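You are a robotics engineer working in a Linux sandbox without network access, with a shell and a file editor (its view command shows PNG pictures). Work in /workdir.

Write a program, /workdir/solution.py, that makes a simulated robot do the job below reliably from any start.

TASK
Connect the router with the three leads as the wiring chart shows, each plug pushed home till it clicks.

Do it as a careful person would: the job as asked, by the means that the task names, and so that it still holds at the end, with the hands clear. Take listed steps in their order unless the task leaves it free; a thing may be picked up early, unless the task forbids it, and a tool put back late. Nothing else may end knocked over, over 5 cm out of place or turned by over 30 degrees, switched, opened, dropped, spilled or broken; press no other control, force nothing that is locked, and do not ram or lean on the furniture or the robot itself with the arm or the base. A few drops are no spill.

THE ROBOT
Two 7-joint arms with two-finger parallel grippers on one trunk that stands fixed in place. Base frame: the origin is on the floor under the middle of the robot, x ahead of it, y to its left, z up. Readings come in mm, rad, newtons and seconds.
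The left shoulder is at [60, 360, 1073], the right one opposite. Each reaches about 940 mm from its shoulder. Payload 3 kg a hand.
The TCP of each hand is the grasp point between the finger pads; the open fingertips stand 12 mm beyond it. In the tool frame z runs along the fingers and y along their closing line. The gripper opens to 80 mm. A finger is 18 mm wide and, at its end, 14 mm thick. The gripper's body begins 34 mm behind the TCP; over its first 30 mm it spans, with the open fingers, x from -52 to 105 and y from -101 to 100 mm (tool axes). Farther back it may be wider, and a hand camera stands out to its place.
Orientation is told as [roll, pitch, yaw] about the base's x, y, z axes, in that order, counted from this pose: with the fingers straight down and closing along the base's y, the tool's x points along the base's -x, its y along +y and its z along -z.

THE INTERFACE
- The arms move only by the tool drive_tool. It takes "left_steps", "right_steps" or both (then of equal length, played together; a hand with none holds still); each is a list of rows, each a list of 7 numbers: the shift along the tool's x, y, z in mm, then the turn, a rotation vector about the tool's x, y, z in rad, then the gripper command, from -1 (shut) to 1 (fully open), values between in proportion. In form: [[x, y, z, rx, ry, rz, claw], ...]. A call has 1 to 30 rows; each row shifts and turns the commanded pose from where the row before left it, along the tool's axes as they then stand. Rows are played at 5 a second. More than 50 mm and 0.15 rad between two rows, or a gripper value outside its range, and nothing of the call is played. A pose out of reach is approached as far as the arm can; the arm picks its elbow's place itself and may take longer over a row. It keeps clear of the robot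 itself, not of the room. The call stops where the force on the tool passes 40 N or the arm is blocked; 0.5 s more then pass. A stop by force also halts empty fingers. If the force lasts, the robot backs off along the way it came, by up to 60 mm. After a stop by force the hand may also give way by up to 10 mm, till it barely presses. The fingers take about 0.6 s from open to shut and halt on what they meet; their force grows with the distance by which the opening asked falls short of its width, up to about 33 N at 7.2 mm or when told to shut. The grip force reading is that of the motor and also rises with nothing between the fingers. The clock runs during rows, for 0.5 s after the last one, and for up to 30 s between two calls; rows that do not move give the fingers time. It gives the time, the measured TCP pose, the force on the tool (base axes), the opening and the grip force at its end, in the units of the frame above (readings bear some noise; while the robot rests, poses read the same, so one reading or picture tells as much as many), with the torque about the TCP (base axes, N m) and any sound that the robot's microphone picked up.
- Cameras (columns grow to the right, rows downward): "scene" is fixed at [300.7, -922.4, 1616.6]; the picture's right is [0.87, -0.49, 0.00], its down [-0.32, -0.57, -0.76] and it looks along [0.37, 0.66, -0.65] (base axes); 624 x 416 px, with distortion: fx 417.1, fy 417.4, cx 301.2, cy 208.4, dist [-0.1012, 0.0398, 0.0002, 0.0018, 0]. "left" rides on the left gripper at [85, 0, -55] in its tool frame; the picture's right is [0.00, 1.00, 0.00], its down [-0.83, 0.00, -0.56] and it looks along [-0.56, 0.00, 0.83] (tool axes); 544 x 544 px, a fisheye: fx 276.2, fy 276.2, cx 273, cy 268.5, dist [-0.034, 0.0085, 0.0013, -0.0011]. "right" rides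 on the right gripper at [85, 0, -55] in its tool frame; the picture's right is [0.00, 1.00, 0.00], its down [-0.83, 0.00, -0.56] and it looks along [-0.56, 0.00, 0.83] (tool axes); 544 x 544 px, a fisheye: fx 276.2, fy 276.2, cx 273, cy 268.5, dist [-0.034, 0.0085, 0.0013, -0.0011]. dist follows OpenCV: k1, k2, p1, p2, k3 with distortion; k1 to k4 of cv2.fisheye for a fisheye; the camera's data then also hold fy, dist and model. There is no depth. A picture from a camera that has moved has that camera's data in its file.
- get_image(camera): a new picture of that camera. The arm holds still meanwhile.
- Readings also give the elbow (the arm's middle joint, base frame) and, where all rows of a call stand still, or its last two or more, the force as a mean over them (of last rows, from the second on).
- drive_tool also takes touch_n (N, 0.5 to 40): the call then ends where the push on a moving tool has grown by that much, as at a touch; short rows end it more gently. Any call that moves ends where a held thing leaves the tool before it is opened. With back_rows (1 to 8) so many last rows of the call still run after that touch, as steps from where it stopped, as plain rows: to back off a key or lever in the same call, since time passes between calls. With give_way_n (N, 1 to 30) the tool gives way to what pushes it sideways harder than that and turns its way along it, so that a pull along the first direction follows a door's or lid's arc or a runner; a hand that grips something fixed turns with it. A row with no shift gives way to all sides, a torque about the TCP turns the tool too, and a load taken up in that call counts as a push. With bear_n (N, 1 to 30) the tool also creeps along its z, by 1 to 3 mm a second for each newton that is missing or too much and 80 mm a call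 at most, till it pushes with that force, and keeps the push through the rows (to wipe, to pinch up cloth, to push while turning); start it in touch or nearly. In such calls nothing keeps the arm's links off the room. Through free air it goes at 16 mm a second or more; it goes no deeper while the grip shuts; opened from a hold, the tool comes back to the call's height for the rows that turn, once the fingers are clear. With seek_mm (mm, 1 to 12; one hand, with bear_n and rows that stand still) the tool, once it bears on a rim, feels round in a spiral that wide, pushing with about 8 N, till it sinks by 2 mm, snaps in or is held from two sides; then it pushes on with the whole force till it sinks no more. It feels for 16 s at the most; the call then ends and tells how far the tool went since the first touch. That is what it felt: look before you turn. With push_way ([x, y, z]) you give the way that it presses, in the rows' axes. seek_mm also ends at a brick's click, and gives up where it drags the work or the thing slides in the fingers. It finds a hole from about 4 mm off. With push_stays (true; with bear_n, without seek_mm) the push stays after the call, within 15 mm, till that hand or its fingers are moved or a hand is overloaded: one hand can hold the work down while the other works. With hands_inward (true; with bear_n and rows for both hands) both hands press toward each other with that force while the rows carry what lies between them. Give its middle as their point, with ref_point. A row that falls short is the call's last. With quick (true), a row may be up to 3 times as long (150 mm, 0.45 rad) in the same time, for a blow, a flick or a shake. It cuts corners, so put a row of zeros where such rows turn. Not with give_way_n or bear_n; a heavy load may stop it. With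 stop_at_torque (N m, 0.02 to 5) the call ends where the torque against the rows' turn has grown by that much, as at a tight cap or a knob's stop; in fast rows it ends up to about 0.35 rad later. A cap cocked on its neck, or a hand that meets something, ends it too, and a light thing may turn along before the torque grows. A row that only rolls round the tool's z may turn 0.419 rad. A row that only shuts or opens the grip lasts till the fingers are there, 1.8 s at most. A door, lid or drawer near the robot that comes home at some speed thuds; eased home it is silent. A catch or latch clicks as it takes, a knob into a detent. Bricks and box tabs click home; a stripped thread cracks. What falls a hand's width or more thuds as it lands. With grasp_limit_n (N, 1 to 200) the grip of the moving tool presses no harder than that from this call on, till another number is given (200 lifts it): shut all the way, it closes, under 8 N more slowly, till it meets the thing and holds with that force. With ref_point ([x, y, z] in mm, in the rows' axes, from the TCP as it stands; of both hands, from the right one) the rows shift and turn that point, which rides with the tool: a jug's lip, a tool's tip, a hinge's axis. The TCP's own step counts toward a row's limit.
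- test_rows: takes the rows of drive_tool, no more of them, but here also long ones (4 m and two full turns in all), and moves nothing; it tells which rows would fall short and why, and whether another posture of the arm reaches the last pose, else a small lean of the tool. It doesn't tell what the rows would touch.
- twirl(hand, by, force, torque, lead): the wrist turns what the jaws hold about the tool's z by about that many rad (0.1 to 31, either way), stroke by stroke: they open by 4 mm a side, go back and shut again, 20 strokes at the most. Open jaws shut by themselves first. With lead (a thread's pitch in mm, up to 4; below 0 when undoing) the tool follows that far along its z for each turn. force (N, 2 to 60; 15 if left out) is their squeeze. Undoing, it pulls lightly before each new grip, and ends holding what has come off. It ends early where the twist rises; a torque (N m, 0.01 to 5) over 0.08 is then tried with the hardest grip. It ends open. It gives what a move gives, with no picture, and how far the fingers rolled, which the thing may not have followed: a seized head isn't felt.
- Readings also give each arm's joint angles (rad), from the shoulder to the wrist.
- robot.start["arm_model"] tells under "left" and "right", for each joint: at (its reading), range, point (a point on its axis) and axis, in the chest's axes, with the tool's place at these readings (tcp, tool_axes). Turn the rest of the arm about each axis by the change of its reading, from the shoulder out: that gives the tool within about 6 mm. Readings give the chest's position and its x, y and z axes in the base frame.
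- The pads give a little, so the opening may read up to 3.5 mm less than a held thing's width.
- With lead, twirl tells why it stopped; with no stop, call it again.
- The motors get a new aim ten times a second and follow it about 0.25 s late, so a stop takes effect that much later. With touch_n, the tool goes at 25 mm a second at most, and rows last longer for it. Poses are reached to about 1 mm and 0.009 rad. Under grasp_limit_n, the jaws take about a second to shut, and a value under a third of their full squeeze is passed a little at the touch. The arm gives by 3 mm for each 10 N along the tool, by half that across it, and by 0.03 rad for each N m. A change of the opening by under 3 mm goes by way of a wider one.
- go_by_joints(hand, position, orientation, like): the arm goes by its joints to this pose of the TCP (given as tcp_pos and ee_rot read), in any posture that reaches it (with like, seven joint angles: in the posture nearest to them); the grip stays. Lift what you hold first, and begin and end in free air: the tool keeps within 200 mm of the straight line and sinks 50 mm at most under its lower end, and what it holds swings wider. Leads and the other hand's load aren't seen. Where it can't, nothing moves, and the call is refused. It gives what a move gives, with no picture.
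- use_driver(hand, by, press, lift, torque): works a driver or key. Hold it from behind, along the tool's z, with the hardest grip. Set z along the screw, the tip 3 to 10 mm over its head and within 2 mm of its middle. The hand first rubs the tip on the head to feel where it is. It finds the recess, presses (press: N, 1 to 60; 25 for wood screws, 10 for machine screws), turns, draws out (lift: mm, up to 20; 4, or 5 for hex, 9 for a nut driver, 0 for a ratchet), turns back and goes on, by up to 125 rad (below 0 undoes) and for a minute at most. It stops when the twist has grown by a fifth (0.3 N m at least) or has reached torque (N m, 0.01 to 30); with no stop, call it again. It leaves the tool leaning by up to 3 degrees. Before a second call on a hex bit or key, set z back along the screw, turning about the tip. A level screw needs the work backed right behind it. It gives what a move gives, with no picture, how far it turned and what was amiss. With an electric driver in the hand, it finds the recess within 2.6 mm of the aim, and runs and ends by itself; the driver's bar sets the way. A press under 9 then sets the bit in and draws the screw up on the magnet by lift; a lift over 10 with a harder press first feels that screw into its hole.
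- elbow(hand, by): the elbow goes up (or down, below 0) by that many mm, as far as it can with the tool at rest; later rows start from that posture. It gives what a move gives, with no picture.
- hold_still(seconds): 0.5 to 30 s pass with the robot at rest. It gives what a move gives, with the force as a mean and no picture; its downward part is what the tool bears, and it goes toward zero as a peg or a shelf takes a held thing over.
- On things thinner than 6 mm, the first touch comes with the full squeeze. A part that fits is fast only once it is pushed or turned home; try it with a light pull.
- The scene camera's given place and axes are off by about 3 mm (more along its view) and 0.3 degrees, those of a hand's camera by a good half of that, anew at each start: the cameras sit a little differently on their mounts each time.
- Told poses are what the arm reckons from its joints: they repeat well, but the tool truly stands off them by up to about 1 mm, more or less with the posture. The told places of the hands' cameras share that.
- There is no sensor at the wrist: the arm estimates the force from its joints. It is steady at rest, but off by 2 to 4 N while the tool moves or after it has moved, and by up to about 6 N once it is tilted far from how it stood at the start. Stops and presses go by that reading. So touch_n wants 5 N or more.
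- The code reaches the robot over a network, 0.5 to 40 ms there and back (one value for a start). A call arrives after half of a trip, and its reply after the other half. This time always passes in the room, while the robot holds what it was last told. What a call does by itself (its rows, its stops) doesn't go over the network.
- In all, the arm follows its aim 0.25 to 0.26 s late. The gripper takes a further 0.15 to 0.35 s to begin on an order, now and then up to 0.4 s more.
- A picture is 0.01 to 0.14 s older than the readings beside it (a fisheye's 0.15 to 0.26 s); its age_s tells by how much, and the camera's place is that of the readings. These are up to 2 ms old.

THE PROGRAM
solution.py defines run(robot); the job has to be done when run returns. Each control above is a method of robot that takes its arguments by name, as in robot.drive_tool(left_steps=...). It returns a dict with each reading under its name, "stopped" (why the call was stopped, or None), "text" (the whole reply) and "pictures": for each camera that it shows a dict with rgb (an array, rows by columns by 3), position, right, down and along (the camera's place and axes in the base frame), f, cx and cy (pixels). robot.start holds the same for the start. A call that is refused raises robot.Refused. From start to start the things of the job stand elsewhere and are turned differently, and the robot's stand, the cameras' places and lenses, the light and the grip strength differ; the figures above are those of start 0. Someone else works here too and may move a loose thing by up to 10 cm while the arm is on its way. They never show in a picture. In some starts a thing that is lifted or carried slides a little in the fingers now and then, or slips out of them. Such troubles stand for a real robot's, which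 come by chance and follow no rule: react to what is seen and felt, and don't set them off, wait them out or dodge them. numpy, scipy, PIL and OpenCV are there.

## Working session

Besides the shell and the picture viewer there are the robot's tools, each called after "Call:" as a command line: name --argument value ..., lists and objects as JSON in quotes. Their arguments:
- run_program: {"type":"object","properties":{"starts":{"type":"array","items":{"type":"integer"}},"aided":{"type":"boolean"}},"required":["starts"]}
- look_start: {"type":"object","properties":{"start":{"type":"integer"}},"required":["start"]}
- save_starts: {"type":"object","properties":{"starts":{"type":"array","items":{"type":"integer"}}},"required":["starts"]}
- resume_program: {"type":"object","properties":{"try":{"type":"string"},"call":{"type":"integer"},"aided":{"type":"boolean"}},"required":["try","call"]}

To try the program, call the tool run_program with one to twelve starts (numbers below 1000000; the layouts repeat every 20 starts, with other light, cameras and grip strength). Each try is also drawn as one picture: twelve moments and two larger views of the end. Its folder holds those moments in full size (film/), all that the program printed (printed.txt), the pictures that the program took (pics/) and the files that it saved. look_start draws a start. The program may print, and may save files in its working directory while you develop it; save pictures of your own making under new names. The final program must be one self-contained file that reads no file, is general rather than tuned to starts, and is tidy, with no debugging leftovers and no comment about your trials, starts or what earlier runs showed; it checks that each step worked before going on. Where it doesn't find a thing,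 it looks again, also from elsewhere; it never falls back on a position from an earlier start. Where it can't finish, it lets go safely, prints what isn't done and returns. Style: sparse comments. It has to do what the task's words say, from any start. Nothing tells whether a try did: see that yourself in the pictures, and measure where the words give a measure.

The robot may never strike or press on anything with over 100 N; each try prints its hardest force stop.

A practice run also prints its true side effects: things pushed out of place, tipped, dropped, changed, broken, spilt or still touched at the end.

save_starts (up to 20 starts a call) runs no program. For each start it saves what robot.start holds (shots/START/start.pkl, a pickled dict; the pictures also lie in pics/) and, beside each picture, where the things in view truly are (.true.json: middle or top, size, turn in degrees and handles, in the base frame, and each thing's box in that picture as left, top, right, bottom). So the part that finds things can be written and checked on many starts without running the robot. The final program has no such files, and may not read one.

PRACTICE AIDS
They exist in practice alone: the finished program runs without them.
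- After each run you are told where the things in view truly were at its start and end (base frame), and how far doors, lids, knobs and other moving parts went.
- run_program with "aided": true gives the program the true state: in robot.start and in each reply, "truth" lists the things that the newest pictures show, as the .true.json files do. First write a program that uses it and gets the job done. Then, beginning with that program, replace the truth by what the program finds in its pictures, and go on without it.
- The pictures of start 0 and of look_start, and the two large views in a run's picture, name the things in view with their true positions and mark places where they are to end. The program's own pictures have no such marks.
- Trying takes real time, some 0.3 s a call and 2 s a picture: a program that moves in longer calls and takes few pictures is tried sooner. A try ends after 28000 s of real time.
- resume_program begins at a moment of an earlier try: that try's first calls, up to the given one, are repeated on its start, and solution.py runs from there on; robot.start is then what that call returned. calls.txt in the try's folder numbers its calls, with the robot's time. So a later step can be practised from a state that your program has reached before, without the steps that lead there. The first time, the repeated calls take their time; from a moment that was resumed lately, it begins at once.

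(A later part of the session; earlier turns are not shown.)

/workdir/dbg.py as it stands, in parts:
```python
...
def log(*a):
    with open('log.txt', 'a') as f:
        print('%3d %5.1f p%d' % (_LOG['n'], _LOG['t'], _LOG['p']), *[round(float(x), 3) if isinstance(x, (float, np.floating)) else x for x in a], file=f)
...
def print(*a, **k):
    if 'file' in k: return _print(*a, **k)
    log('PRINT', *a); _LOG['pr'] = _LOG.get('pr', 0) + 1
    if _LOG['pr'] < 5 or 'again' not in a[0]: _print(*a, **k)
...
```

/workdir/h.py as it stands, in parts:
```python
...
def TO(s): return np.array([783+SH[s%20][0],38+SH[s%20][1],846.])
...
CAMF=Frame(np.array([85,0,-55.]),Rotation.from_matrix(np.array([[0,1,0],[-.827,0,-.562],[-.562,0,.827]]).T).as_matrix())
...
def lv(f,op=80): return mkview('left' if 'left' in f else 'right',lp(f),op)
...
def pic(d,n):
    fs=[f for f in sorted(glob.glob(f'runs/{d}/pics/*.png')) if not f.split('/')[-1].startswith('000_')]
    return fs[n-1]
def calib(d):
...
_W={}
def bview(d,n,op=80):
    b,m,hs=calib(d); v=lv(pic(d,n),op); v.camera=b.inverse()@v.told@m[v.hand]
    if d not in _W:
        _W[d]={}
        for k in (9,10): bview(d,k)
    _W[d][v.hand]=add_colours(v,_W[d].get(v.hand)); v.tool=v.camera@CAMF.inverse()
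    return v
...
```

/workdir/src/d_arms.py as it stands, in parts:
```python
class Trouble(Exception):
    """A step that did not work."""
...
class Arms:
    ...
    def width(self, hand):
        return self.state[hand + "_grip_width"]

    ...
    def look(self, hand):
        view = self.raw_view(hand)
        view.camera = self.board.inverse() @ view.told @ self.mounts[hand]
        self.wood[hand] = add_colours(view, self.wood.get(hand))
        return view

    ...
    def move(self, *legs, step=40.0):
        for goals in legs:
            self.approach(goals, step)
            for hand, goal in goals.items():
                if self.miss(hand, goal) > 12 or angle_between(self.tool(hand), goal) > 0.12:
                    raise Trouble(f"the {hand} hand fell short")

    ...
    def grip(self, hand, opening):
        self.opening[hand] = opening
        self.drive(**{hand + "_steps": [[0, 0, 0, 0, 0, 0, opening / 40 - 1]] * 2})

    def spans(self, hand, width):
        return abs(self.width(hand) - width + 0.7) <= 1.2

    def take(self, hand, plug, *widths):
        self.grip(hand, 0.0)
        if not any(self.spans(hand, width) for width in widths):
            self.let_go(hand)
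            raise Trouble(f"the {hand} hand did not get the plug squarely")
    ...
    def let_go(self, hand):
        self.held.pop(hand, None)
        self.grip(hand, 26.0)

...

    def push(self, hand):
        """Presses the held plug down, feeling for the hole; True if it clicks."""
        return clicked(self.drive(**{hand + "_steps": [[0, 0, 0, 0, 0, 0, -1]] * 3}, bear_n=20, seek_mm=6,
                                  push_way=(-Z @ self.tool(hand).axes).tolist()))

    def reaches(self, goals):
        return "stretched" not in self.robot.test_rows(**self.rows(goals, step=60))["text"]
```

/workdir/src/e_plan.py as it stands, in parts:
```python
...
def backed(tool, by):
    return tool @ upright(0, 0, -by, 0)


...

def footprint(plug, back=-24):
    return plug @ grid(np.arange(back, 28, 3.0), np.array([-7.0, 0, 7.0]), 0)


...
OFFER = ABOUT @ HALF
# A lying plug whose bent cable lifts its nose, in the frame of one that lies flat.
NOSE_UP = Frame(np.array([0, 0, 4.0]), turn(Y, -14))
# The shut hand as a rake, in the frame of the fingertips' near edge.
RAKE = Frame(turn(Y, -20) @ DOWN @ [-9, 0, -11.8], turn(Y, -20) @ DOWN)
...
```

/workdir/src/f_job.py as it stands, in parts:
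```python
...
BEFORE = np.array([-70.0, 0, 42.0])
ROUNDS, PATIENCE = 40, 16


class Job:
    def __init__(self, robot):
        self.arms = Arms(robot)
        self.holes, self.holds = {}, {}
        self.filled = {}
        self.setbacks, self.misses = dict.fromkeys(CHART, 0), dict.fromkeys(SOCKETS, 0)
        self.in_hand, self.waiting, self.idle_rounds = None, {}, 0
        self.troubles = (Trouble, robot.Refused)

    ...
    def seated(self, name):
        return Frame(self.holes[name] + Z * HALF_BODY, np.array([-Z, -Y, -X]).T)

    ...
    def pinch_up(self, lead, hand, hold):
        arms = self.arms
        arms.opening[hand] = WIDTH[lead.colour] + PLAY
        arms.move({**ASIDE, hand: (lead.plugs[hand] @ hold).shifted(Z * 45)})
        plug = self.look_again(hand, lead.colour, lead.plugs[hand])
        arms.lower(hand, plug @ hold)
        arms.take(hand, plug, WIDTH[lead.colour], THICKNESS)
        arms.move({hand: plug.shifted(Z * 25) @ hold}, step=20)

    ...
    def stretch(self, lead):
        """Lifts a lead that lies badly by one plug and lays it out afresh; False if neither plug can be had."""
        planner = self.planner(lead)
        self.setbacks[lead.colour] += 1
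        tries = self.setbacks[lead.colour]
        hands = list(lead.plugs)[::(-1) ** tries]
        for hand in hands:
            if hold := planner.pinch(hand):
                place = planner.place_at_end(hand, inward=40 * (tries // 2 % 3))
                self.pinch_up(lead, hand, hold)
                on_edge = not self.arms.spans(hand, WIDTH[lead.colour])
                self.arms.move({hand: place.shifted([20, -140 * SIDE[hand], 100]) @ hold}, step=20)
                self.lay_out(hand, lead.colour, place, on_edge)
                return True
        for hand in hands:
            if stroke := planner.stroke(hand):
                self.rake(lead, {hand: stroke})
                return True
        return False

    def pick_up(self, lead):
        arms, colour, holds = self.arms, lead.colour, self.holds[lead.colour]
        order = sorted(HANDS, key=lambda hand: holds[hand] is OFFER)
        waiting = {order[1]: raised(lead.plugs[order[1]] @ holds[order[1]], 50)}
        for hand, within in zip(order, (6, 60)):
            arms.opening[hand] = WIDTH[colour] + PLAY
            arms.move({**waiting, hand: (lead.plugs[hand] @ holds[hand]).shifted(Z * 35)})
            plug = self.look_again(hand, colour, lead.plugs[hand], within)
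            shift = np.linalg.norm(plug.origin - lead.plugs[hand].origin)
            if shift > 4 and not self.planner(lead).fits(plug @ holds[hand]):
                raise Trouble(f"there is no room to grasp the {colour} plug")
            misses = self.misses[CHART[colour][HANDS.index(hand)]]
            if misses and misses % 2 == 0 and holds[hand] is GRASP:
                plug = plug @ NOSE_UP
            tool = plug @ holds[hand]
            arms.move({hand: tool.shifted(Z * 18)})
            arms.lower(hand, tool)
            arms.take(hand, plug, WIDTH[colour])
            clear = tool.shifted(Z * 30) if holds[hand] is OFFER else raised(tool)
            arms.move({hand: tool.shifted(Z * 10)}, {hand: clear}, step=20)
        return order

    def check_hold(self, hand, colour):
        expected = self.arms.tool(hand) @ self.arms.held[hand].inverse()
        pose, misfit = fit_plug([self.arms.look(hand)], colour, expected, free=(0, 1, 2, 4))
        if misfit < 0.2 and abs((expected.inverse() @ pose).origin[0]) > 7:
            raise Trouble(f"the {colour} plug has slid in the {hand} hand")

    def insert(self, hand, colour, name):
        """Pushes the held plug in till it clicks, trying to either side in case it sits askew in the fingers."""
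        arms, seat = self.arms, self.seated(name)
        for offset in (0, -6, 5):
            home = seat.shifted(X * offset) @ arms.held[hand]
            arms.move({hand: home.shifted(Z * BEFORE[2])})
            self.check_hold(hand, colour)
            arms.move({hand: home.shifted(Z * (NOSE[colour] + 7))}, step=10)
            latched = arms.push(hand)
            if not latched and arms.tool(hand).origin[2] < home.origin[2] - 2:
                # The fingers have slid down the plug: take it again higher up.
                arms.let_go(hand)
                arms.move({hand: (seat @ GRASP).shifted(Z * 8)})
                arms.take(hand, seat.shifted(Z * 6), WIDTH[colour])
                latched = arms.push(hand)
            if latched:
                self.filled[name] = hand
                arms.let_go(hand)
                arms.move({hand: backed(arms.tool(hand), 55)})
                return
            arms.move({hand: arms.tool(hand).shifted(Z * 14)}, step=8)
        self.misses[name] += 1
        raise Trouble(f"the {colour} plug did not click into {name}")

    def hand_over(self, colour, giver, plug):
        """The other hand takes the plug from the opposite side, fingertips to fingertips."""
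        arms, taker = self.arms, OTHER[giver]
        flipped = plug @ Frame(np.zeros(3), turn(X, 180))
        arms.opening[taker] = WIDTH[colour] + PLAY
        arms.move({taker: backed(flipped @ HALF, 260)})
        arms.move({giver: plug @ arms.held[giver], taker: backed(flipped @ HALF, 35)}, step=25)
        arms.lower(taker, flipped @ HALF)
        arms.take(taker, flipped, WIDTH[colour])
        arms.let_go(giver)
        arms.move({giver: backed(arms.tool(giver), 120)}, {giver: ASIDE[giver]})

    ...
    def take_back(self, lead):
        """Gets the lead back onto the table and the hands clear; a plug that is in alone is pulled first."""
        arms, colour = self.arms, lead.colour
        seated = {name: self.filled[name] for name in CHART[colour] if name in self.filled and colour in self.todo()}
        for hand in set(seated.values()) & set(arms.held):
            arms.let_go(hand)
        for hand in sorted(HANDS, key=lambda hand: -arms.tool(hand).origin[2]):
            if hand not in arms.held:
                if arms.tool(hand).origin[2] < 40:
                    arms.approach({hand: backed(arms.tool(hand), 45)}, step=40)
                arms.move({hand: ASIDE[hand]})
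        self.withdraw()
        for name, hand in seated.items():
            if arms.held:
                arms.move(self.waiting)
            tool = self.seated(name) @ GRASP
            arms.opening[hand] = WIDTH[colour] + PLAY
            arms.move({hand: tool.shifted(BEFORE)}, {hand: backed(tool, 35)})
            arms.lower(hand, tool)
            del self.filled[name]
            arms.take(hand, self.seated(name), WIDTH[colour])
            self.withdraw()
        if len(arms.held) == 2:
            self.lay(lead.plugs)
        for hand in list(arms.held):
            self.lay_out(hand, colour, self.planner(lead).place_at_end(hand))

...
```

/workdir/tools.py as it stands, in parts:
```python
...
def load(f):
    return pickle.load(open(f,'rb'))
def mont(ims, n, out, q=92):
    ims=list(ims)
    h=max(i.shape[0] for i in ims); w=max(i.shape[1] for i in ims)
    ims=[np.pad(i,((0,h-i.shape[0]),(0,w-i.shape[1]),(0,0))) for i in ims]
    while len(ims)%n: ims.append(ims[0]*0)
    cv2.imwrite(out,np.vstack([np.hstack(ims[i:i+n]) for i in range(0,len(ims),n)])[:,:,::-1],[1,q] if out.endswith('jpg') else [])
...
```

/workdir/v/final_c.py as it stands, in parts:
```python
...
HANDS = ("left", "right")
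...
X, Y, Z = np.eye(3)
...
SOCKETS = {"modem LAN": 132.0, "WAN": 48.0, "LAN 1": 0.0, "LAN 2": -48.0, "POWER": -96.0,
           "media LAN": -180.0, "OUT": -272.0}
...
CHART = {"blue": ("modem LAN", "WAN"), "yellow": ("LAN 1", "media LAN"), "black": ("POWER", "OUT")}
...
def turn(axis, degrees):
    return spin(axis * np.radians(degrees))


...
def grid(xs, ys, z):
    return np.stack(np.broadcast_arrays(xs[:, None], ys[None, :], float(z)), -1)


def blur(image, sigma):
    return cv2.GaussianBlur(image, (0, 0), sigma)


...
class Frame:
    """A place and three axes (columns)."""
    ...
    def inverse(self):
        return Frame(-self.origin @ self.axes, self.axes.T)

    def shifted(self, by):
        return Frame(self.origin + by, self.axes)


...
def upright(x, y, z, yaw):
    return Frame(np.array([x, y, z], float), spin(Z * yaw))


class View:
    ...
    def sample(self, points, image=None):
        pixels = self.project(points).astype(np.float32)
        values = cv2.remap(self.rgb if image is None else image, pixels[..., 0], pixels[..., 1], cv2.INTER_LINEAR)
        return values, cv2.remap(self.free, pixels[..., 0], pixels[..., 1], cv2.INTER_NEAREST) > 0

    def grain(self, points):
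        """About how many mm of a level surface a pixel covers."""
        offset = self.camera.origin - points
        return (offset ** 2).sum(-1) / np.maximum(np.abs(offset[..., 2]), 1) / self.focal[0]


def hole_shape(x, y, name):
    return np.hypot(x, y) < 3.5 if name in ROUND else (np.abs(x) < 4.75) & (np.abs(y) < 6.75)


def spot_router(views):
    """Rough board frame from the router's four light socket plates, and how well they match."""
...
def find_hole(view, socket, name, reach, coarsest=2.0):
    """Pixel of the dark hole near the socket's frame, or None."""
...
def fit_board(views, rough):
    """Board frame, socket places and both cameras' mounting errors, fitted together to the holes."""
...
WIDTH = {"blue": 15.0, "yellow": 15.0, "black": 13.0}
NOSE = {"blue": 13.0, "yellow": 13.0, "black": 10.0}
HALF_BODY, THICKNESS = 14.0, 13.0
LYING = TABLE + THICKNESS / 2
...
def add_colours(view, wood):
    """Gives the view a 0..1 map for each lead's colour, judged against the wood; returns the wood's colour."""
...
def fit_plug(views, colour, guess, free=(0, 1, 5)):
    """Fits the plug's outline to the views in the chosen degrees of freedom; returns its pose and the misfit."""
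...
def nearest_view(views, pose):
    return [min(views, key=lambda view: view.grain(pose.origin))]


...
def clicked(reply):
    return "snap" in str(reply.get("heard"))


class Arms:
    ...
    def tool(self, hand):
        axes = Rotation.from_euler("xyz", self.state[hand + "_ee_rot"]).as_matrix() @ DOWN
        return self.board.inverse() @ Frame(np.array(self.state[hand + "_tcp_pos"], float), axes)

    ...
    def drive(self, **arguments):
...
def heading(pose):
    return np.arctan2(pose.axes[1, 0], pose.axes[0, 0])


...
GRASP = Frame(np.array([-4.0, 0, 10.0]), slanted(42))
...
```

```bash
cd /workdir && cat > t32.py <<'E'
from h import *
import os
from multiprocessing import Pool
H=pickle.load(open('v/hover.pkl','rb'))
def toolof(d,n):
    b,m,hs=calib(d); f=pic(d,n); p=json.load(open(f[:-4]+'.json'))
    c=Frame(np.array(p['position'],float),Rotation.from_matrix(np.array([p['right'],p['down'],p['along']]).T).as_matrix())
    return b.inverse()@c@CAMF.inverse()
def work(r):
    d,n,col=r[:3]
    k=n-1
    while toolof(d,k).origin[2]<100: k-=1
    first=(k==n-1)
    sv=[bview(d,k-1),bview(d,k)]
    v=bview(d,n,25)
    exp=v.tool.shifted(-35*Z)@GRASP.inverse(); exp=upright(*exp.origin[:2],LYING,heading(exp))
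    pose,mis=fit_plug([v],col,exp)
    p2,m2=fit_plug([v]+nearest_view(sv,pose),col,pose,free=(0,1,2,4,5))
    rel=pose.inverse()@p2
    return (d,n,col,first,rel.origin,Rotation.from_matrix(rel.axes).as_rotvec(degrees=True)[1],mis,m2)
if __name__=='__main__':
    with Pool(2) as P: out=P.map(work,H,chunksize=6)
    for col in CHART:
      for first in (True,False):
        a=np.array([[*r[4],r[5]] for r in out if r[2]==col and r[3]==first]); md=np.median(a,0)
        print(col,first,len(a),'med',md,'mad',1.48*np.median(abs(a-md),0))
        for r in out:
            if r[2]==col and r[3]==first and abs(r[5])>4.5: print('   ',r[0],r[1],r[4],round(r[5],1),round(r[6],3),round(r[7],3))
E
time python3 t32.py; cat src/b_sock.py
```

```text
blue True 54 med [ 0.   0.  -0.2 -0.3] mad [0.2 0.  1.  1.4]
    030_start132 52 [-0.4  0.   1.9] 9.6 0.019 0.005
blue False 53 med [-0.2 -0.2 -0.  -1.9] mad [0.9 0.1 4.2 5.6]
    020_start101 27 [-0.8  0.  -2.2] 5.3 0.001 0.048
    020_start103 37 [ 0.9 -0.4  6.3] -9.6 0.001 0.068
    020_start103 44 [ 0.2 -0.2  2.3] -4.6 0.001 0.046
    020_start105 31 [ -2.3  -0.2 -14. ] 22.7 0.002 0.073
    020_start106 31 [ 0.8 -0.3  4.8] -8.2 0.001 0.041
    020_start107 32 [ 0.3 -0.1  2.6] -5.3 0.001 0.031
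    020_start108 34 [-2.  -0.1 -9.1] 10.3 0.002 0.053
    021_start112 34 [ 0.8 -0.2  5. ] -7.5 0.001 0.04
    021_start113 31 [ 0.4 -0.2  3.4] -5.0 0.0 0.042
    021_start114 32 [ 0.4 -0.2  2.8] -5.8 0.001 0.032
    021_start117 31 [3.5 0.3 4.4] -20.3 0.106 0.134
    029_start123 35 [ 0.7 -0.4  6.4] -7.7 0.001 0.049
    029_start125 31 [-1.8  0.  -6.9] 11.9 0.001 0.032
    029_start126 31 [ 0.7 -0.3  5.9] -9.0 0.001 0.063
    029_start127 32 [ 0.4 -0.2  3.2] -6.1 0.002 0.034
    029_start128 37 [-1.9  0.  -9.6] 25.4 0.002 0.046
    030_start132 53 [1.5 0.1 3.4] -8.8 0.004 0.047
    030_start134 51 [ 0.3 -0.2  2.3] -4.9 0.001 0.031
    030_start137 31 [3.  0.2 2. ] -19.3 0.108 0.137
    040_start140 100 [0.4 0.  2.5] -4.6 0.001 0.012
    040_start143 35 [ 0.6 -0.2  4.2] -7.0 0.001 0.03
    040_start145 31 [-1.5  0.1 -5.2] 11.1 0.001 0.007
    040_start145 37 [0.4 0.1 4.7] -4.9 0.001 0.029
    040_start146 31 [ 0.4 -0.3  4. ] -6.0 0.001 0.05
    040_start147 32 [ 0.4 -0.2  2.8] -5.7 0.001 0.029
    040_start149 34 [-2.1 -0.3 -9.2] 11.0 0.0 0.067
yellow True 60 med [ 0.1  0.   1.3 -0.2] mad [0.2 0.1 1.3 2.5]
    020_start102 20 [-0.5  0.   0.3] 6.6 0.009 0.006
    020_start102 25 [-0.6 -0.   1.1] 10.0 0.011 0.004
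    020_start102 31 [-0.9 -0.  -1.3] 9.0 0.001 0.004
    021_start117 11 [-0.8 -0.   0.8] 12.1 0.014 0.009
    029_start120 11 [-0.4  0.2  0.5] 6.3 0.014 0.013
    030_start132 23 [-0.7  0.1  0.7] 10.2 0.014 0.01
    030_start132 28 [-0.5  0.1 -0.2] 6.3 0.006 0.006
    030_start135 23 [-0.9  0.   0.6] 12.2 0.011 0.013
    030_start137 11 [-0.6  0.1 -0.6] 6.2 0.014 0.012
    030_start139 24 [-0.8  0.1  0.5] 11.9 0.013 0.012
    040_start140 18 [0.6 0.1 8.3] 5.4 0.051 0.015
    040_start140 25 [0.3 0.  7.7] 8.0 0.046 0.011
    040_start142 20 [-0.8 -0.1  0.1] 9.5 0.009 0.011
yellow False 57 med [-0.1 -0.1  2.2 -1.7] mad [0.4 0.1 2.3 3.6]
    020_start100 12 [0.6 0.2 6.7] -6.3 0.025 0.027
    020_start102 32 [-0.6 -0.   0.7] 5.2 0.008 0.031
    020_start106 21 [ 0.2 -0.2  2.6] -4.9 0.011 0.056
    021_start110 22 [-1.9  0.1 -8.3] 22.3 0.0 0.039
    021_start112 24 [-0.5 -0.   1.4] 4.6 0.007 0.013
    021_start113 21 [-0.9  0.   0.3] 9.2 0.016 0.024
    021_start116 21 [-0.6  0.   1.3] 4.8 0.004 0.027
    021_start117 12 [ 0.3 -0.2  5.2] -5.7 0.003 0.064
    021_start118 25 [-1.6 -0.2 -4.4] 20.9 0.007 1.0
    029_start127 22 [ 0.1 -0.2  2.7] -4.6 0.014 0.033
    030_start130 22 [-2.  -0.  -7.8] 22.4 0.001 0.052
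    030_start132 24 [-0.9 -0.   0.3] 10.5 0.023 0.028
    030_start132 36 [-0.7  0.1  0.7] 9.4 0.011 0.013
    030_start134 41 [-1.3  0.1 -1.5] 18.0 0.003 0.014
    030_start137 12 [ 0.2 -0.2  4.3] -4.7 0.006 0.059
    030_start138 22 [-1.5 -0.1 -3.8] 21.2 0.001 0.051
    030_start138 34 [-1.4  0.2 -1.9] 18.3 0.013 0.033
    030_start139 25 [-0.7 -0.1  0.1] 5.3 0.009 0.051
    040_start140 12 [0.4 0.1 6.2] -4.7 0.024 0.037
    040_start141 36 [0.1 0.  2.9] -4.6 0.01 0.037
    040_start142 21 [ 0.3 -0.2  5.4] -5.1 0.019 0.031
black True 49 med [0.4 0.  3.3 2.3] mad [0.3 0.1 2.3 1.5]
    020_start105 11 [0.5 0.  3.3] 5.6 0.031 0.024
    021_start110 11 [ 0.3 -0.   2. ] 5.2 0.026 0.025
    021_start116 14 [0.3 0.  4.8] 7.0 0.08 0.05
    021_start118 11 [0.2 0.  2.5] 5.6 0.028 0.018
    029_start122 11 [0.2 0.1 2.2] 5.2 0.03 0.02
    030_start130 11 [ 0.1 -0.   1.7] 5.6 0.009 0.012
    030_start138 11 [0.1 0.1 3.6] 8.3 0.088 0.063
    040_start143 14 [0.3 0.1 3.3] 4.9 0.045 0.03
black False 49 med [-0.7  0.1 -2.1  8.3] mad [0.4 0.1 1.1 9.8]
    020_start101 15 [-1.   0.2 -1.3] 12.4 0.001 0.033
    020_start103 15 [-1.   0.1 -1.8] 11.4 0.004 0.015
    020_start104 15 [-0.9  0.1 -2. ] 9.6 0.01 0.018
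    020_start106 12 [-1.   0.1 -1.8] 11.3 0.009 0.022
    020_start109 15 [-1.2  0.1 -3.6] 16.3 0.002 0.016
    021_start112 12 [-1.1  0.1 -1.4] 11.6 0.01 0.014
    021_start113 15 [-0.9  0.1 -3.1] 10.1 0.001 0.007
    021_start115 15 [-0.9  0.1 -1.7] 11.2 0.0 0.012
    021_start116 15 [-0.7  0.2 -2.1] 8.3 0.001 0.02
    021_start117 21 [-1.3  0.  -4.1] 23.4 0.006 0.012
    029_start121 15 [-1.   0.2 -0.7] 12.0 0.002 0.028
    029_start123 15 [-0.8  0.2 -1.1] 11.0 0.002 0.01
    029_start125 12 [-1.   0.2 -2.4] 11.7 0.003 0.025
    029_start126 12 [-1.   0.1 -1.6] 10.4 0.009 0.026
    029_start127 12 [-0.8  0.2 -0. ] 9.5 0.008 0.017
    029_start129 15 [-1.2  0.2 -1.6] 16.4 0.008 0.021
    030_start132 12 [-0.8  0.2 -0.5] 10.3 0.009 0.017
    030_start133 15 [-1.2  0.1 -5.5] 10.6 0.002 0.01
    030_start137 21 [-1.2  0.  -3.7] 12.6 0.009 0.017
    040_start140 82 [-0.5  0.1 -0.4] -4.7 0.004 0.015
    040_start141 15 [-1.1  0.2 -1.5] 18.2 0.005 0.026
    040_start144 15 [-0.9  0.1 -2.7] 9.1 0.021 0.04
    040_start145 12 [-1.1  0.2 -2.4] 16.7 0.002 0.016
    040_start146 12 [-1.   0.2 -0.7] 11.8 0.009 0.022
    040_start147 12 [-0.9  0.1 -2.3] 9.6 0.007 0.02
    040_start149 15 [-0.8  0.1 -1.1] 10.3 0.007 0.012
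def hole_shape(x, y, name):
    return np.hypot(x, y) < 3.5 if name in ROUND else (np.abs(x) < 4.75) & (np.abs(y) < 6.75)


def spot_router(views):
    """Rough board frame from the router's four light socket plates, and how well they match."""
    fine = grid(np.arange(-17.75, 22, 0.5), np.arange(-119.75, 72, 0.5), 0)
    pattern = np.zeros(fine.shape[:2], np.float32)
    for name in ("WAN", "LAN 1", "LAN 2", "POWER"):
        x, y = fine[..., 0], fine[..., 1] - SOCKETS[name]
        pattern[(np.abs(x) < 13.5) & (np.abs(y) < 16.5) & ~hole_shape(x, y, name)] = 1
    pattern = blur(cv2.resize(pattern, None, fx=0.25, fy=0.25, interpolation=cv2.INTER_AREA), 0.8)
    xs, ys = np.arange(500, 1100, 2.0), np.arange(-600, 600, 2.0)

    def match(height, yaw):
        frame, total = upright(0, 0, height, np.radians(yaw)), 0
        for view in views:
            grey = view.sample(frame @ grid(xs, ys, 0))[0].mean(-1)
            grey[::2, ::2] += 8
            score = cv2.matchTemplate(grey, pattern, cv2.TM_CCOEFF_NORMED)
            total = total + cv2.dilate(np.clip(score, 0, 1) ** 3, np.ones((3, 3)))
        i, j = np.unravel_index(np.argmax(total), total.shape)
        return total[i, j] / len(views), height, yaw, frame @ upright(xs[i] + 17, ys[j] + 119, 0, 0)

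    def best(trials):
        return max((match(*trial) for trial in trials), key=lambda found: found[0])

    _, height, yaw, _ = best((h, a) for h in range(740, 961, 20) for a in (-8, 0, 8))
    score, _, _, frame = best((height + h, yaw + a) for h in (-12, -6, 0, 6, 12) for a in (-3, 0, 3))
    return frame, score ** (1 / 3)


def find_hole(view, socket, name, reach, coarsest=2.0):
    """Pixel of the dark hole near the socket's frame, or None."""
    if view.grain(socket.origin) > coarsest:
        return None
    step, half_x, half_y = 0.5, 9, 11
    xs, ys = (np.arange(-half - reach, half + reach + 0.1, step) for half in (half_x, half_y))
    patch, shown = view.sample(socket @ grid(xs, ys, 0))
    if not shown[len(xs) // 2 - 16:len(xs) // 2 + 17, len(ys) // 2].all():
        return None
    plate = grid(np.arange(-half_x, half_x + 0.1, step), np.arange(-half_y, half_y + 0.1, step), 0)
    pattern = blur(np.float32(~hole_shape(plate[..., 0], plate[..., 1], name)), 2.5)
    score = cv2.matchTemplate(np.log(patch.mean(-1) + 20), pattern, cv2.TM_CCOEFF_NORMED)
    i, j = np.unravel_index(np.argmax(score), score.shape)
    if score[i, j] < 0.85 or not (0 < i < len(score) - 1 and 0 < j < score.shape[1] - 1):
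        return None
    peak = [k + 0.5 * (a - c) / (a - 2 * b + c) for k, (a, b, c) in
            ((i, score[i - 1:i + 2, j]), (j, score[i, j - 1:j + 2]))]
    return view.project(socket @ [peak[0] * step - reach, peak[1] * step - reach, 0])


def fit_board(views, rough):
    """Board frame, socket places and both cameras' mounting errors, fitted together to the holes."""
    names = list(SOCKETS)
    nominal = np.array([[0, SOCKETS[name], 0] for name in names], float)
    spread = np.r_[[50, 50, 50, 0.5], [2.0, 2.0, 2.0, 0.004, 0.004, 0.004] * 2, [0.4] * 2 * len(names)]

    def unpack(values):
        mounts = {hand: nudge(values[4 + 6 * k:10 + 6 * k]) for k, hand in enumerate(HANDS)}
        return rough @ upright(*values[:4]), mounts, nominal + np.pad(values[16:].reshape(-1, 2), ((0, 0), (0, 1)))

    def errors(values):
        board, mounts, holes = unpack(values)
        misses = [(view.project(board @ holes[seen], view.told @ mounts[view.hand]) - pixels).ravel() / 0.4
                  for view, seen, pixels in sightings]
        return np.concatenate(misses + [values / spread])

    values = np.zeros(len(spread))
    for reach in (14, 5):
        board, mounts, holes = unpack(values)
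        sightings = []
        for view in views:
            view.camera = view.told @ mounts[view.hand]
            found = {k: find_hole(view, board @ upright(*holes[k], 0), name, reach) for k, name in enumerate(names)}
            seen = [k for k, pixel in found.items() if pixel is not None]
            if seen:
                sightings.append((view, seen, np.array([found[k] for k in seen])))
        counts = np.bincount([k for _, seen, _ in sightings for k in seen], minlength=len(names))
        if counts.min() < 2:
            return None
        fit = least_squares(errors, values, x_scale=spread, loss="soft_l1", f_scale=2.0)
        values = fit.x
    if np.median(np.abs(fit.fun[:-len(spread)])) > 2:
        return None
    board, mounts, holes = unpack(values)
    return board, mounts, dict(zip(names, holes))


real	1m47.023s
user	3m27.094s
sys	0m2.941s
```

```bash
cd /workdir && cat > t33.py <<'E'
from h import *
d='029_start124'
st=[lv(f'runs/{d}/pics/000_{h}.png') for h in HANDS]
rough,score=spot_router(st); print(rough.origin,np.degrees(heading(rough)),score,TO(124))
vs=[lv(pic(d,n)) for n in range(1,9)]
for v in vs: print(v.hand,v.told.origin,[int(find_hole(v,upright(*TO(124),0)@upright(0,y,0,0),n,14) is not None) for n,y in SOCKETS.items()])
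print(fit_board(vs,rough) is None)
mont([cv2.resize(np.uint8(v.rgb),(360,360),interpolation=cv2.INTER_AREA) for v in st+vs[:6]],4,'pics/m.jpg')
E
python3 t33.py
```

```text
[789.  39. 840.] 0.0 0.94298667 [783.  38. 846.]
left [669.4 259.7 967.3] [1, 1, 0, 0, 0, 0, 0]
right [ 670.5 -281.2  967.4] [0, 0, 0, 0, 0, 1, 1]
left [616.5 110.1 952.6] [1, 1, 1, 0, 0, 0, 0]
right [ 617.  -133.8  953.9] [0, 0, 0, 0, 1, 1, 1]
left [651.7 109.9 953.3] [1, 1, 1, 1, 0, 0, 0]
right [ 652.9 -130.4  951.9] [0, 0, 1, 1, 0, 1, 1]
left [ 593.4  168.1 1024.6] [1, 1, 0, 0, 0, 0, 0]
right [ 594.1 -210.8 1024.9] [0, 0, 0, 0, 0, 1, 1]
True
```

View /workdir/pics/m.jpg

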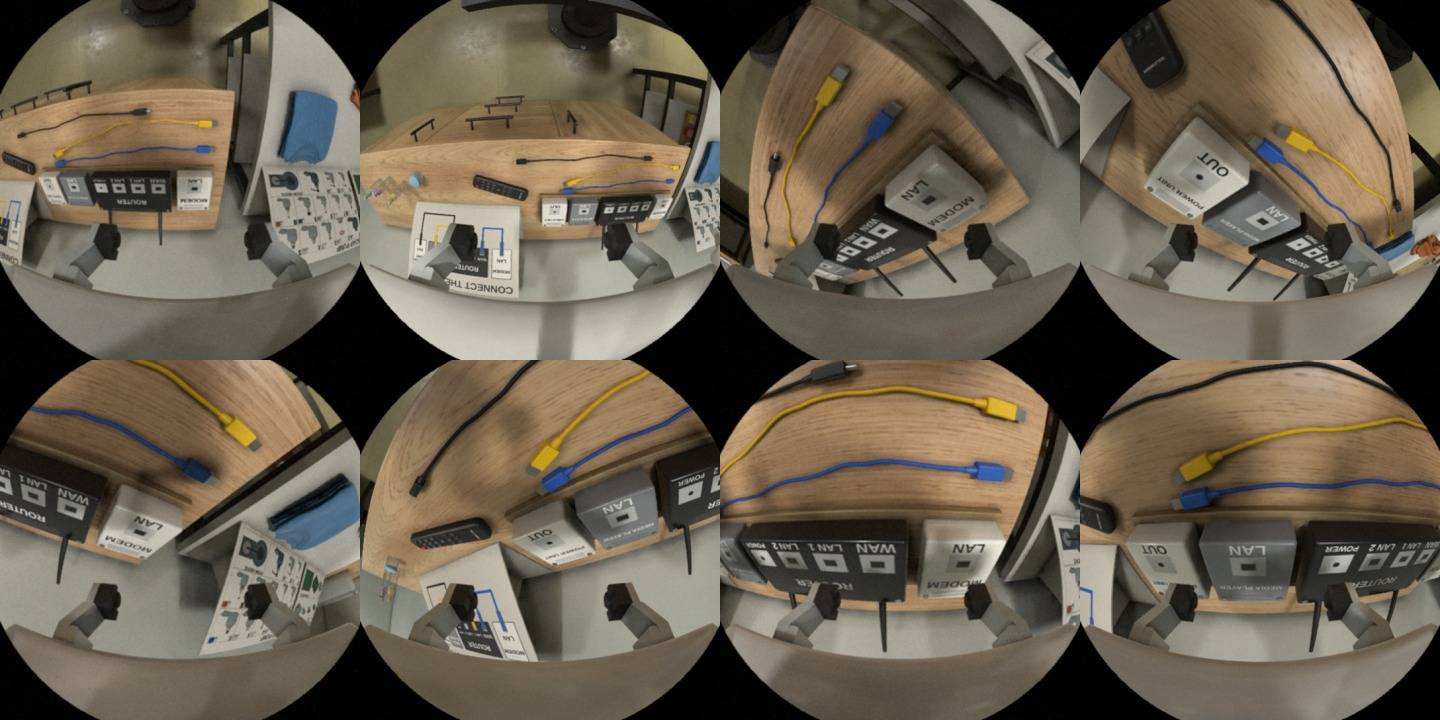

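```bash
cd /workdir && cat > t34.py <<'E'
import h, os
from h import *
def score(view,socket,name,reach):
    if view.grain(socket.origin) > 2.0: return np.nan
    step, half_x, half_y = 0.5, 9, 11
    xs, ys = (np.arange(-half - reach, half + reach + 0.1, step) for half in (half_x, half_y))
    patch, shown = view.sample(socket @ grid(xs, ys, 0))
    if not shown[len(xs) // 2 - 16:len(xs) // 2 + 17, len(ys) // 2].all(): return np.nan
    plate = grid(np.arange(-half_x, half_x + 0.1, step), np.arange(-half_y, half_y + 0.1, step), 0)
    pattern = blur(np.float32(~hole_shape(plate[..., 0], plate[..., 1], name)), 2.5)
    return cv2.matchTemplate(np.log(patch.mean(-1) + 20), pattern, cv2.TM_CCOEFF_NORMED).max()
ds=[d for d in sorted(os.listdir('runs')) if d[:3] in ('020','021','029','030','040')]
S=[]
for d in ds:
    s=int(d.split('start')[1]); vs=[lv(pic(d,n)) for n in range(1,9)]
    S.append([[score(v,upright(*TO(s),0)@upright(0,y,0,0),n,6) for v in vs] for n,y in SOCKETS.items()])
S=np.array(S); np.set_printoptions(precision=2)
for k,n in enumerate(SOCKETS):
    c=(S[:,k]>0.85).sum(1); sec=np.sort(np.nan_to_num(S[:,k]),1)[:,-2]
    print(n,np.bincount(c),'second best',np.sort(sec)[:5], 'med per view',np.nanmedian(S[:,k],0))
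print(S[ds.index('029_start124')])
E
python3 t34.py 2>/dev/null
```

```text
modem LAN [ 0  0  0  0 50] second best [0.96 0.96 0.96 0.96 0.97] med per view [0.97  nan 0.98  nan 0.97  nan 0.98  nan]
WAN [ 0  0  0  0 50] second best [0.97 0.97 0.97 0.97 0.97] med per view [0.98  nan 0.97  nan 0.97  nan 0.99  nan]
LAN 1 [ 0  0 19 31] second best [0.92 0.98 0.98 0.98 0.98] med per view [ nan  nan 0.99  nan 0.99 0.99  nan  nan]
LAN 2 [ 0  0 41  9] second best [0.87 0.92 0.92 0.93 0.94] med per view [ nan  nan 0.69 0.23 0.97 0.96 0.96  nan]
POWER [ 0  1  4 45] second best [0.84 0.86 0.89 0.9  0.9 ] med per view [ nan  nan  nan 0.98 0.94 0.94  nan  nan]
media LAN [ 0  0  0  0 50] second best [0.95 0.96 0.97 0.97 0.97] med per view [ nan 0.98  nan 0.96  nan 0.95  nan 0.98]
OUT [ 0  0  0  0 50] second best [0.94 0.94 0.95 0.95 0.95] med per view [ nan 0.93  nan 0.96  nan 0.98  nan 0.96]
[[0.96  nan 0.95  nan 0.96  nan 0.97  nan]
 [0.97  nan 0.97  nan 0.97  nan 0.98  nan]
 [ nan  nan 0.99  nan 0.98 0.99  nan  nan]
 [ nan  nan  nan  nan 0.97 0.97  nan  nan]
 [ nan  nan  nan 0.97 0.75 0.84  nan  nan]
 [ nan 0.98  nan 0.96  nan 0.95  nan 0.98]
 [ nan 0.95  nan 0.94  nan 0.98  nan 0.94]]
```

```bash
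cd /workdir && cp -r src v/src_c && python3 - <<'E'
import re
def sub(f,a,b):
    s=open(f).read(); assert s.count(a)==1,(f,a,s.count(a)); open(f,'w').write(s.replace(a,b))
sub('src/b_sock.py','        if counts.min() < 2:','        if not counts.all() or counts.mean() < 2:')

sub('src/d_arms.py','''    def spans(self, hand, width):
        return abs(self.width(hand) - width + 0.7) <= 1.2

    def take(self, hand, plug, *widths):
        self.grip(hand, 0.0)
        if not any(self.spans(hand, width) for width in widths):
''','''    def take(self, hand, plug, narrowest, widest):
        self.grip(hand, 0.0)
        if not narrowest - 1.9 <= self.width(hand) <= widest + 0.5:
''')

sub('src/e_plan.py','''# A lying plug whose bent cable lifts its nose, in the frame of one that lies flat.
NOSE_UP = Frame(np.array([0, 0, 4.0]), turn(Y, -14))
''','')
sub('src/e_plan.py','''def footprint(plug, back=-24):''','''def pitched(degrees):
    """A lying plug whose bent cable tips its nose down, in the frame of one that lies flat."""
    return Frame(Z * HALF_BODY * abs(np.sin(np.radians(degrees))), turn(Y, degrees))


def footprint(plug, back=-24):''')

f='src/f_job.py'
sub(f,'ROUNDS, PATIENCE = 40, 16\n','ROUNDS, PATIENCE = 40, 16\n# Blur thins the outline of a held plug, which then seems this much farther from the camera.\nTHINNING = 4.0\n')
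sub(f,'self.setbacks, self.misses = dict.fromkeys(CHART, 0), dict.fromkeys(SOCKETS, 0)','self.setbacks, self.pitches = dict.fromkeys(CHART, 0), dict.fromkeys(SOCKETS, 0.0)')
sub(f,'arms.take(hand, plug, WIDTH[lead.colour], THICKNESS)','arms.take(hand, plug, THICKNESS, np.hypot(WIDTH[lead.colour], THICKNESS))')
sub(f,'on_edge = not self.arms.spans(hand, WIDTH[lead.colour])','on_edge = self.arms.width(hand) < WIDTH[lead.colour] - 1.9')
sub(f,'''            misses = self.misses[CHART[colour][HANDS.index(hand)]]
            if misses and misses % 2 == 0 and holds[hand] is GRASP:
                plug = plug @ NOSE_UP
''','''            pitch = self.pitches[CHART[colour][HANDS.index(hand)]]
            plug = plug @ pitched(pitch if holds[hand] is GRASP else -pitch)
''')
sub(f,'''            arms.take(hand, plug, WIDTH[colour])
            clear''','''            arms.take(hand, plug, WIDTH[colour], WIDTH[colour])
            clear''')
sub(f,'arms.take(taker, flipped, WIDTH[colour])','arms.take(taker, flipped, WIDTH[colour], WIDTH[colour])')
sub(f,'''            arms.take(hand, self.seated(name), WIDTH[colour])''','''            arms.take(hand, self.seated(name), WIDTH[colour], WIDTH[colour])''')
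s=open(f).read()
a=s.index('    def check_hold'); b=s.index('    def hand_over')
s=s[:a]+'''    def check_hold(self, hand, colour):
        """The hold to push with, and by how many degrees the plug's nose has turned away from the camera."""
        arms, hold = self.arms, self.arms.held[hand]
        expected, view = arms.tool(hand) @ hold.inverse(), arms.look(hand)
        pose, misfit = min((fit_plug([view], colour, expected @ pitched(pitch), free=(0, 1, 2, 4))
                            for pitch in (0, 15)), key=lambda fit: fit[1])
        off = expected.inverse() @ pose
        if misfit < 0.2 and abs(off.origin[0]) > 7:
            raise Trouble(f"the {colour} plug has slid in the {hand} hand")
        pitch = -np.degrees(np.arcsin(off.axes[2, 0])) if misfit < 0.08 else 0.0
        # Turning the hand the other way would bring its camera down on the table.
        if pitch > 6:
            hold = Frame(off.origin * [1, 0, 1] + Z * THINNING, off.axes).inverse() @ hold
        return hold, pitch

    def insert(self, hand, colour, name):
        """Pushes the held plug in till it clicks, trying to either side in case it sits askew in the fingers."""
        arms, seat, pitches = self.arms, self.seated(name), []
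        for offset in (0, -6, 5):
            arms.move({hand: seat.shifted([offset, 0, BEFORE[2]]) @ arms.held[hand]})
            hold, pitch = self.check_hold(hand, colour)
            pitches.append(pitch)
            arms.move({hand: seat.shifted([offset, 0, NOSE[colour] + 7]) @ hold}, step=10)
            if arms.push(hand):
                self.filled[name] = hand
                arms.let_go(hand)
                arms.move({hand: backed(arms.tool(hand), 55)})
                return
            arms.move({hand: arms.tool(hand).shifted(Z * 14)}, step=8)
        self.pitches[name] = np.clip(self.pitches[name] + pitches[0], -16, 16)
        raise Trouble(f"the {colour} plug did not click into {name}")

'''+s[b:]
open(f,'w').write(s)
E
grep -n 'spans\|misses\b\|NOSE_UP' src/*.py
cat > t35.py <<'E'
from h import *
def fit(v,col,exp,starts=(0,15,30)):
    out=[]
    for p in starts:
        pose,mis=fit_plug([v],col,exp@pitched(p),free=(0,1,2,4)); off=exp.inverse()@pose
        out.append(f'{off.origin} {-np.degrees(np.arcsin(off.axes[2,0])):.1f} m{mis:.3f}')
    return ' | '.join(out)
d='040_start140'
for n in (13,14,15,20,27):
    v=bview(d,n,14.3); print(n,fit(v,'yellow',v.tool@GRASP.inverse()))
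b,m,hs=calib(d)
import h
for f,c,t in zip(sorted(glob.glob('runs/042_start140/pics/*left.png'))[-2:],([775,38,869],[772,37,865]),(19,26)):
    v=lv(f,14.3); v.camera=b.inverse()@v.told@m['left']; add_colours(v,h._W[d]['left']); tool=v.camera@CAMF.inverse(); exp=tool@GRASP.inverse()
    print(f,'truth',exp.inverse()@(b.inverse()@np.array(c,float))-[1.5,0,0],t,'tool tilt',np.degrees(np.arcsin(exp.axes[0,0])).round(1),'\n  ',fit(v,'yellow',exp))
E
python3 t35.py
```

```text
src/b_sock.py:65:        misses = [(view.project(board @ holes[seen], view.told @ mounts[view.hand]) - pixels).ravel() / 0.4
src/b_sock.py:67:        return np.concatenate(misses + [values / spread])
src/c_lead.py:70:        pose, misses = moved(values), [values * 0.05]
src/c_lead.py:75:            misses.append(0.5 - 0.5 * np.tanh(gap / softness) - seen)
src/c_lead.py:76:        return np.concatenate(misses)
13 [ 1.2  0.2 -4.7] -0.2 m0.008 | [ 1.2  0.2 -4.7] -0.2 m0.008 | [ 1.2  0.2 -4.7] -0.2 m0.008
14 [5.1 0.2 3.4] 13.8 m0.008 | [5.1 0.2 3.4] 13.8 m0.008 | [5.4 0.2 2.9] 34.0 m0.002
15 [4.1 0.2 1.5] 13.4 m0.006 | [4.1 0.2 1.5] 13.3 m0.007 | [4.5 0.2 1.4] 36.8 m1.000
20 [0.1 0.2 0.4] 9.9 m0.001 | [0.1 0.2 0.4] 9.9 m0.001 | [-0.4  0.2 -0.2] 25.7 m0.007
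27 [-0.6  0.4 -9. ] 18.3 m0.046 | [-0.4  0.4 -9.3] 13.7 m0.045 | [-0.4  0.4 -9.2] 13.7 m0.045
runs/042_start140/pics/057_left.png truth [12.6  1.3  8.5] 19 tool tilt 0.3 
   [12.3 -0.   5.1] 9.3 m0.008 | [12.3 -0.   5.1] 9.2 m0.008 | [12.2 -0.   5.3] 10.0 m0.009
runs/042_start140/pics/061_left.png truth [9.  1.4 8.1] 26 tool tilt 3.0 
   [7.5 0.2 5.2] 13.6 m0.006 | [7.5 0.2 5.2] 13.6 m0.006 | [7.5 0.2 5.2] 13.7 m0.006
```

```bash
cd /workdir && cat > e13.py <<'E'
SIGN=1
def run(robot):
    job=resumed(robot); arms=job.arms; hand='left'
    def tr(tag):
        t=robot.get_image(camera='left').get('truth'); t=t['things'] if isinstance(t,dict) else t
        log(tag,[(x['centre'],x['yaw'],x['tilt']) for x in t if 'plug' in x['name'] and x['centre'][0]>750 and x['centre'][2]>850])
    log('start',(arms.tool('left')@GRASP.inverse()).origin, robot.start.get('stopped'))
    tr('before')
    for k in range(6):
        ax=arms.tool(hand).axes
        r=arms.drive(**{hand + "_steps": [[*(SIGN*1.25*X@ax).tolist(), 0, 0, 0, -1]] * 2+[[0,0,0,0,0,0,-1]]*4}, bear_n=20, push_way=(-Z @ ax).tolist())
        log('   ',(arms.tool('left')@GRASP.inverse()).origin, r.get('left_mean force'))
        tr('step')
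        if clicked(r): break
E
sh mkexp.sh 040_start140 e13.py; grep -n '' runs/020_start103/calls.txt | awk -F'[: ]' '{if ($3-p>5) printf "%s(%.0fs) ", $2, $3-p; p=$3}'; echo; tail -5 runs/020_start103/printed.txt
```

```text
1(7s) 27(5s) 43(5s) 172(6s) 178(17s) 184(6s) 224(6s) 
Trying again: the blue plug did not click into modem LAN
```

Call:
resume_program --try "040_start140" --call 100 --aided true

```text
start 140: the program ran to its end; ended at 166 s after 13 calls; force stops 0; side effects: yellow lead a is still touched; yellow lead b is still touched; yellow lead is still touched; picture: runs/043_start140/film.png
truly, at the start (base frame, mm): blue lead middle [694.0, -12.0, 803.0]; blue plug middle [697.0, 180.0, 806.0], turned -1.0 degrees; blue plug middle [692.0, -205.0, 806.0], turned 179.0 degrees; yellow lead middle [598.0, 0.0, 803.0]; yellow plug middle [603.0, 193.0, 806.0], turned -1.0 degrees; yellow plug middle [593.0, -192.0, 806.0], turned 179.0 degrees; black lead middle [621.0, -153.0, 803.0]; black plug middle [632.0, 38.0, 806.0], turned -3.0 degrees; black plug middle [610.0, -343.0, 806.0], turned 177.0 degrees; remote control middle [720.0, -400.0, 809.0], turned 160.0 degrees
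truly, at the end (base frame, mm): blue lead middle [694.0, -12.0, 803.0]; blue plug middle [697.0, 180.0, 806.0], turned -1.0 degrees; blue plug middle [692.0, -205.0, 806.0], turned 179.0 degrees; yellow lead middle [734.0, -76.0, 918.0]; yellow plug middle [821.0, 48.0, 876.0], turned 90.0 degrees; yellow plug middle [621.0, -216.0, 873.0], turned 156.0 degrees; black lead middle [621.0, -153.0, 803.0]; black plug middle [632.0, 38.0, 806.0], turned -3.0 degrees; black plug middle [610.0, -343.0, 806.0], turned 177.0 degrees; remote control middle [720.0, -400.0, 809.0], turned 160.0 degrees; top sideboard drawer middle [712.0, -450.0, 630.0], slid to 0.0 (shut 0.0, open 308.0); wiring chart middle [884.0, -555.0, 933.0], turned -90.0 degrees
truly, parts that move: top sideboard drawer slides from 0 (shut) to 308 (open) mm: 0 at the start, 0 to 0 on the way, 0 at the end; left sideboard door turns from 0 (shut) to 108 (open) degrees: 0 at the start, 0 to 0 on the way, 0 at the end
```

```bash
cd /workdir && grep -v '\.test\|\.truth' runs/043_start140/log.txt | cut -c1-250
```

```text
  0   0.0 p0 start [19.4 15.3  9.1] None
  1   0.0 p1 before [([810.0, 53.0, 876.0], 90.0, 3)]
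  2 157.1 p1    .drive {'bear_n': 20} l [793.5, 51.9, 860.3] w10.6 F[-5.9, 6.1, 19.0]  
  2 157.1 p1     [20.2 13.8  9.2] [-7.03, 5.96, 19.37]
  3 157.1 p2 step [([811.0, 52.0, 876.0], 90.0, 2)]
  4 158.9 p2    .drive {'bear_n': 20} l [794.9, 51.3, 860.5] w10.6 F[-9.3, 5.1, 19.0]  
  4 158.9 p2     [21.6 13.2  9.4] [-8.77, 5.1, 19.71]
  5 158.9 p3 step [([812.0, 51.0, 876.0], 90.0, 2)]
  6 160.6 p3    .drive {'bear_n': 20} l [797.0, 50.4, 860.3] w10.6 F[-10.4, 3.4, 19.0]  
  6 160.6 p3     [23.7 12.3  9.2] [-10.44, 3.33, 19.52]
  7 160.6 p4 step [([814.0, 50.0, 876.0], 90.0, 2)]
  8 162.3 p4    .drive {'bear_n': 20} l [799.2, 49.3, 860.3] w10.6 F[-11.1, 3.3, 19.5]  
  8 162.3 p4     [25.9 11.1  9.2] [-11.15, 3.38, 19.09]
  9 162.3 p5 step [([816.0, 49.0, 876.0], 90.0, 2)]
 10 164.1 p5    .drive {'bear_n': 20} l [800.8, 48.8, 860.3] w10.6 F[-11.6, 2.6, 19.6]  
 10 164.1 p5     [27.5 10.6  9.2] [-11.38, 2.61, 19.8]
 11 164.1 p6 step [([818.0, 49.0, 876.0], 90.0, 2)]
 12 165.8 p6    .drive {'bear_n': 20} l [804.1, 47.8, 860.4] w10.6 F[-12.9, 2.4, 19.6]  
 12 165.8 p6     [30.8  9.6  9.3] [-12.95, 1.78, 19.17]
 13 165.8 p7 step [([821.0, 48.0, 876.0], 90.0, 2)]
```

```bash
cd /workdir && python3 - <<'E'
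def sub(f,a,b):
    s=open(f).read(); assert s.count(a)==1,(f,a,s.count(a)); open(f,'w').write(s.replace(a,b))
f='src/d_arms.py'
s=open(f).read()
a=s.index('    def push(self'); b=s.index('    def reaches')
s=s[:a]+'''    def press(self, hand, shift, **options):
        """Presses the held plug down while the hand shifts along x."""
        axes = self.tool(hand).axes
        rows = [[*(X @ axes * shift).tolist(), 0, 0, 0, -1]] + [[0, 0, 0, 0, 0, 0, -1]] * (5 if shift else 2)
        return self.drive(**{hand + "_steps": rows}, bear_n=20, push_way=(-Z @ axes).tolist(), **options)

    def push(self, hand, pitch):
        """Feels for the hole and pushes the plug in; True if it clicks. One that jams askew is pivoted upright."""
        reply = self.press(hand, 0, seek_mm=6)
        if reply["stopped"] and not clicked(reply) and abs(pitch) > 4:
            return any(clicked(self.press(hand, 2.5 * np.sign(pitch))) for _ in range(5))
        return clicked(reply)

'''+s[b:]
open(f,'w').write(s)
f='src/f_job.py'
sub(f,'# Blur thins the outline of a held plug, which then seems this much farther from the camera.\nTHINNING = 4.0\n','')
s=open(f).read()
a=s.index('    def check_hold'); b=s.index('                self.filled[name] = hand')
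s=s[:a]+'''    def check_hold(self, hand, colour):
        """By how many degrees the held plug's nose is turned away from the camera."""
        expected = self.arms.tool(hand) @ self.arms.held[hand].inverse()
        pose, misfit = fit_plug([self.arms.look(hand)], colour, expected, free=(0, 1, 2, 4))
        if misfit > 0.2:
            return 0.0
        off = expected.inverse() @ pose
        if abs(off.origin[0]) > 7:
            raise Trouble(f"the {colour} plug has slid in the {hand} hand")
        return -np.degrees(np.arcsin(off.axes[2, 0]))

    def insert(self, hand, colour, name):
        """Pushes the held plug in till it clicks, trying to either side in case it sits askew in the fingers."""
        arms, seat, pitches = self.arms, self.seated(name), []
        for offset in (0, -6, 5):
            home = seat.shifted(X * offset) @ arms.held[hand]
            arms.move({hand: home.shifted(Z * BEFORE[2])})
            pitches.append(self.check_hold(hand, colour))
            arms.move({hand: home.shifted(Z * (NOSE[colour] + 7))}, step=10)
            if arms.push(hand, pitches[-1]):
'''+s[b:]
open(f,'w').write(s)
E
cat > e14.py <<'E'

_init=Job.__init__
def _i(self,robot):
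    _init(self,robot)
    k=int(abs(robot.start['left_tcp_pos'][0])*10)%6
    vals=[-10,12,-16,-22,16,9]
    for j,n in enumerate(['LAN 1','media LAN','modem LAN','WAN','POWER','OUT']): self.pitches[n]=float(vals[(j+k)%6])
    log('PERT',self.pitches)
Job.__init__=_i
_ch=Job.check_hold
def _c(self,hand,colour):
    p=_ch(self,hand,colour); log('HOLD',colour,hand,round(p,1)); return p
Job.check_hold=_c
_ins=Job.insert
def _n(self,hand,colour,name):
    log('INSERT',name,'grasped with',self.pitches[name]); _ins(self,hand,colour,name)
Job.insert=_n
E
cat src/*.py e14.py dbg.py > solution.py
cat > ins.py <<'E'
import sys,glob,re
for d in sorted(glob.glob('runs/'+sys.argv[1]+'_*')):
    print(d); line=''
    for l in open(d+'/log.txt'):
        if 'INSERT' in l: print(line) if line else 0; line='  '+l.split('INSERT')[1].strip()+':'
        elif 'HOLD' in l: line+=' [p%s]'%l.split()[-1]
        elif 'bear_n' in l:
            m=re.search(r'\[([-\d.]+), ([-\d.]+), ([-\d.]+)\] w([\d.]+) F\[([-\d.]+)',l)
            line+=' %s(%.0f,%.0f;%.0fN)%s'%('S' if 'seek' in l else 'w',float(m[1])-773,float(m[3])-868,float(m[5]),'CLICK' if 'snap' in l else '*' if 'STOP' in l else '')
        elif 'PRINT' in l: line+=' {'+l.split('PRINT')[1].strip()[-50:]+'}'
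    print(line)
E
```

```text
(no output)
```

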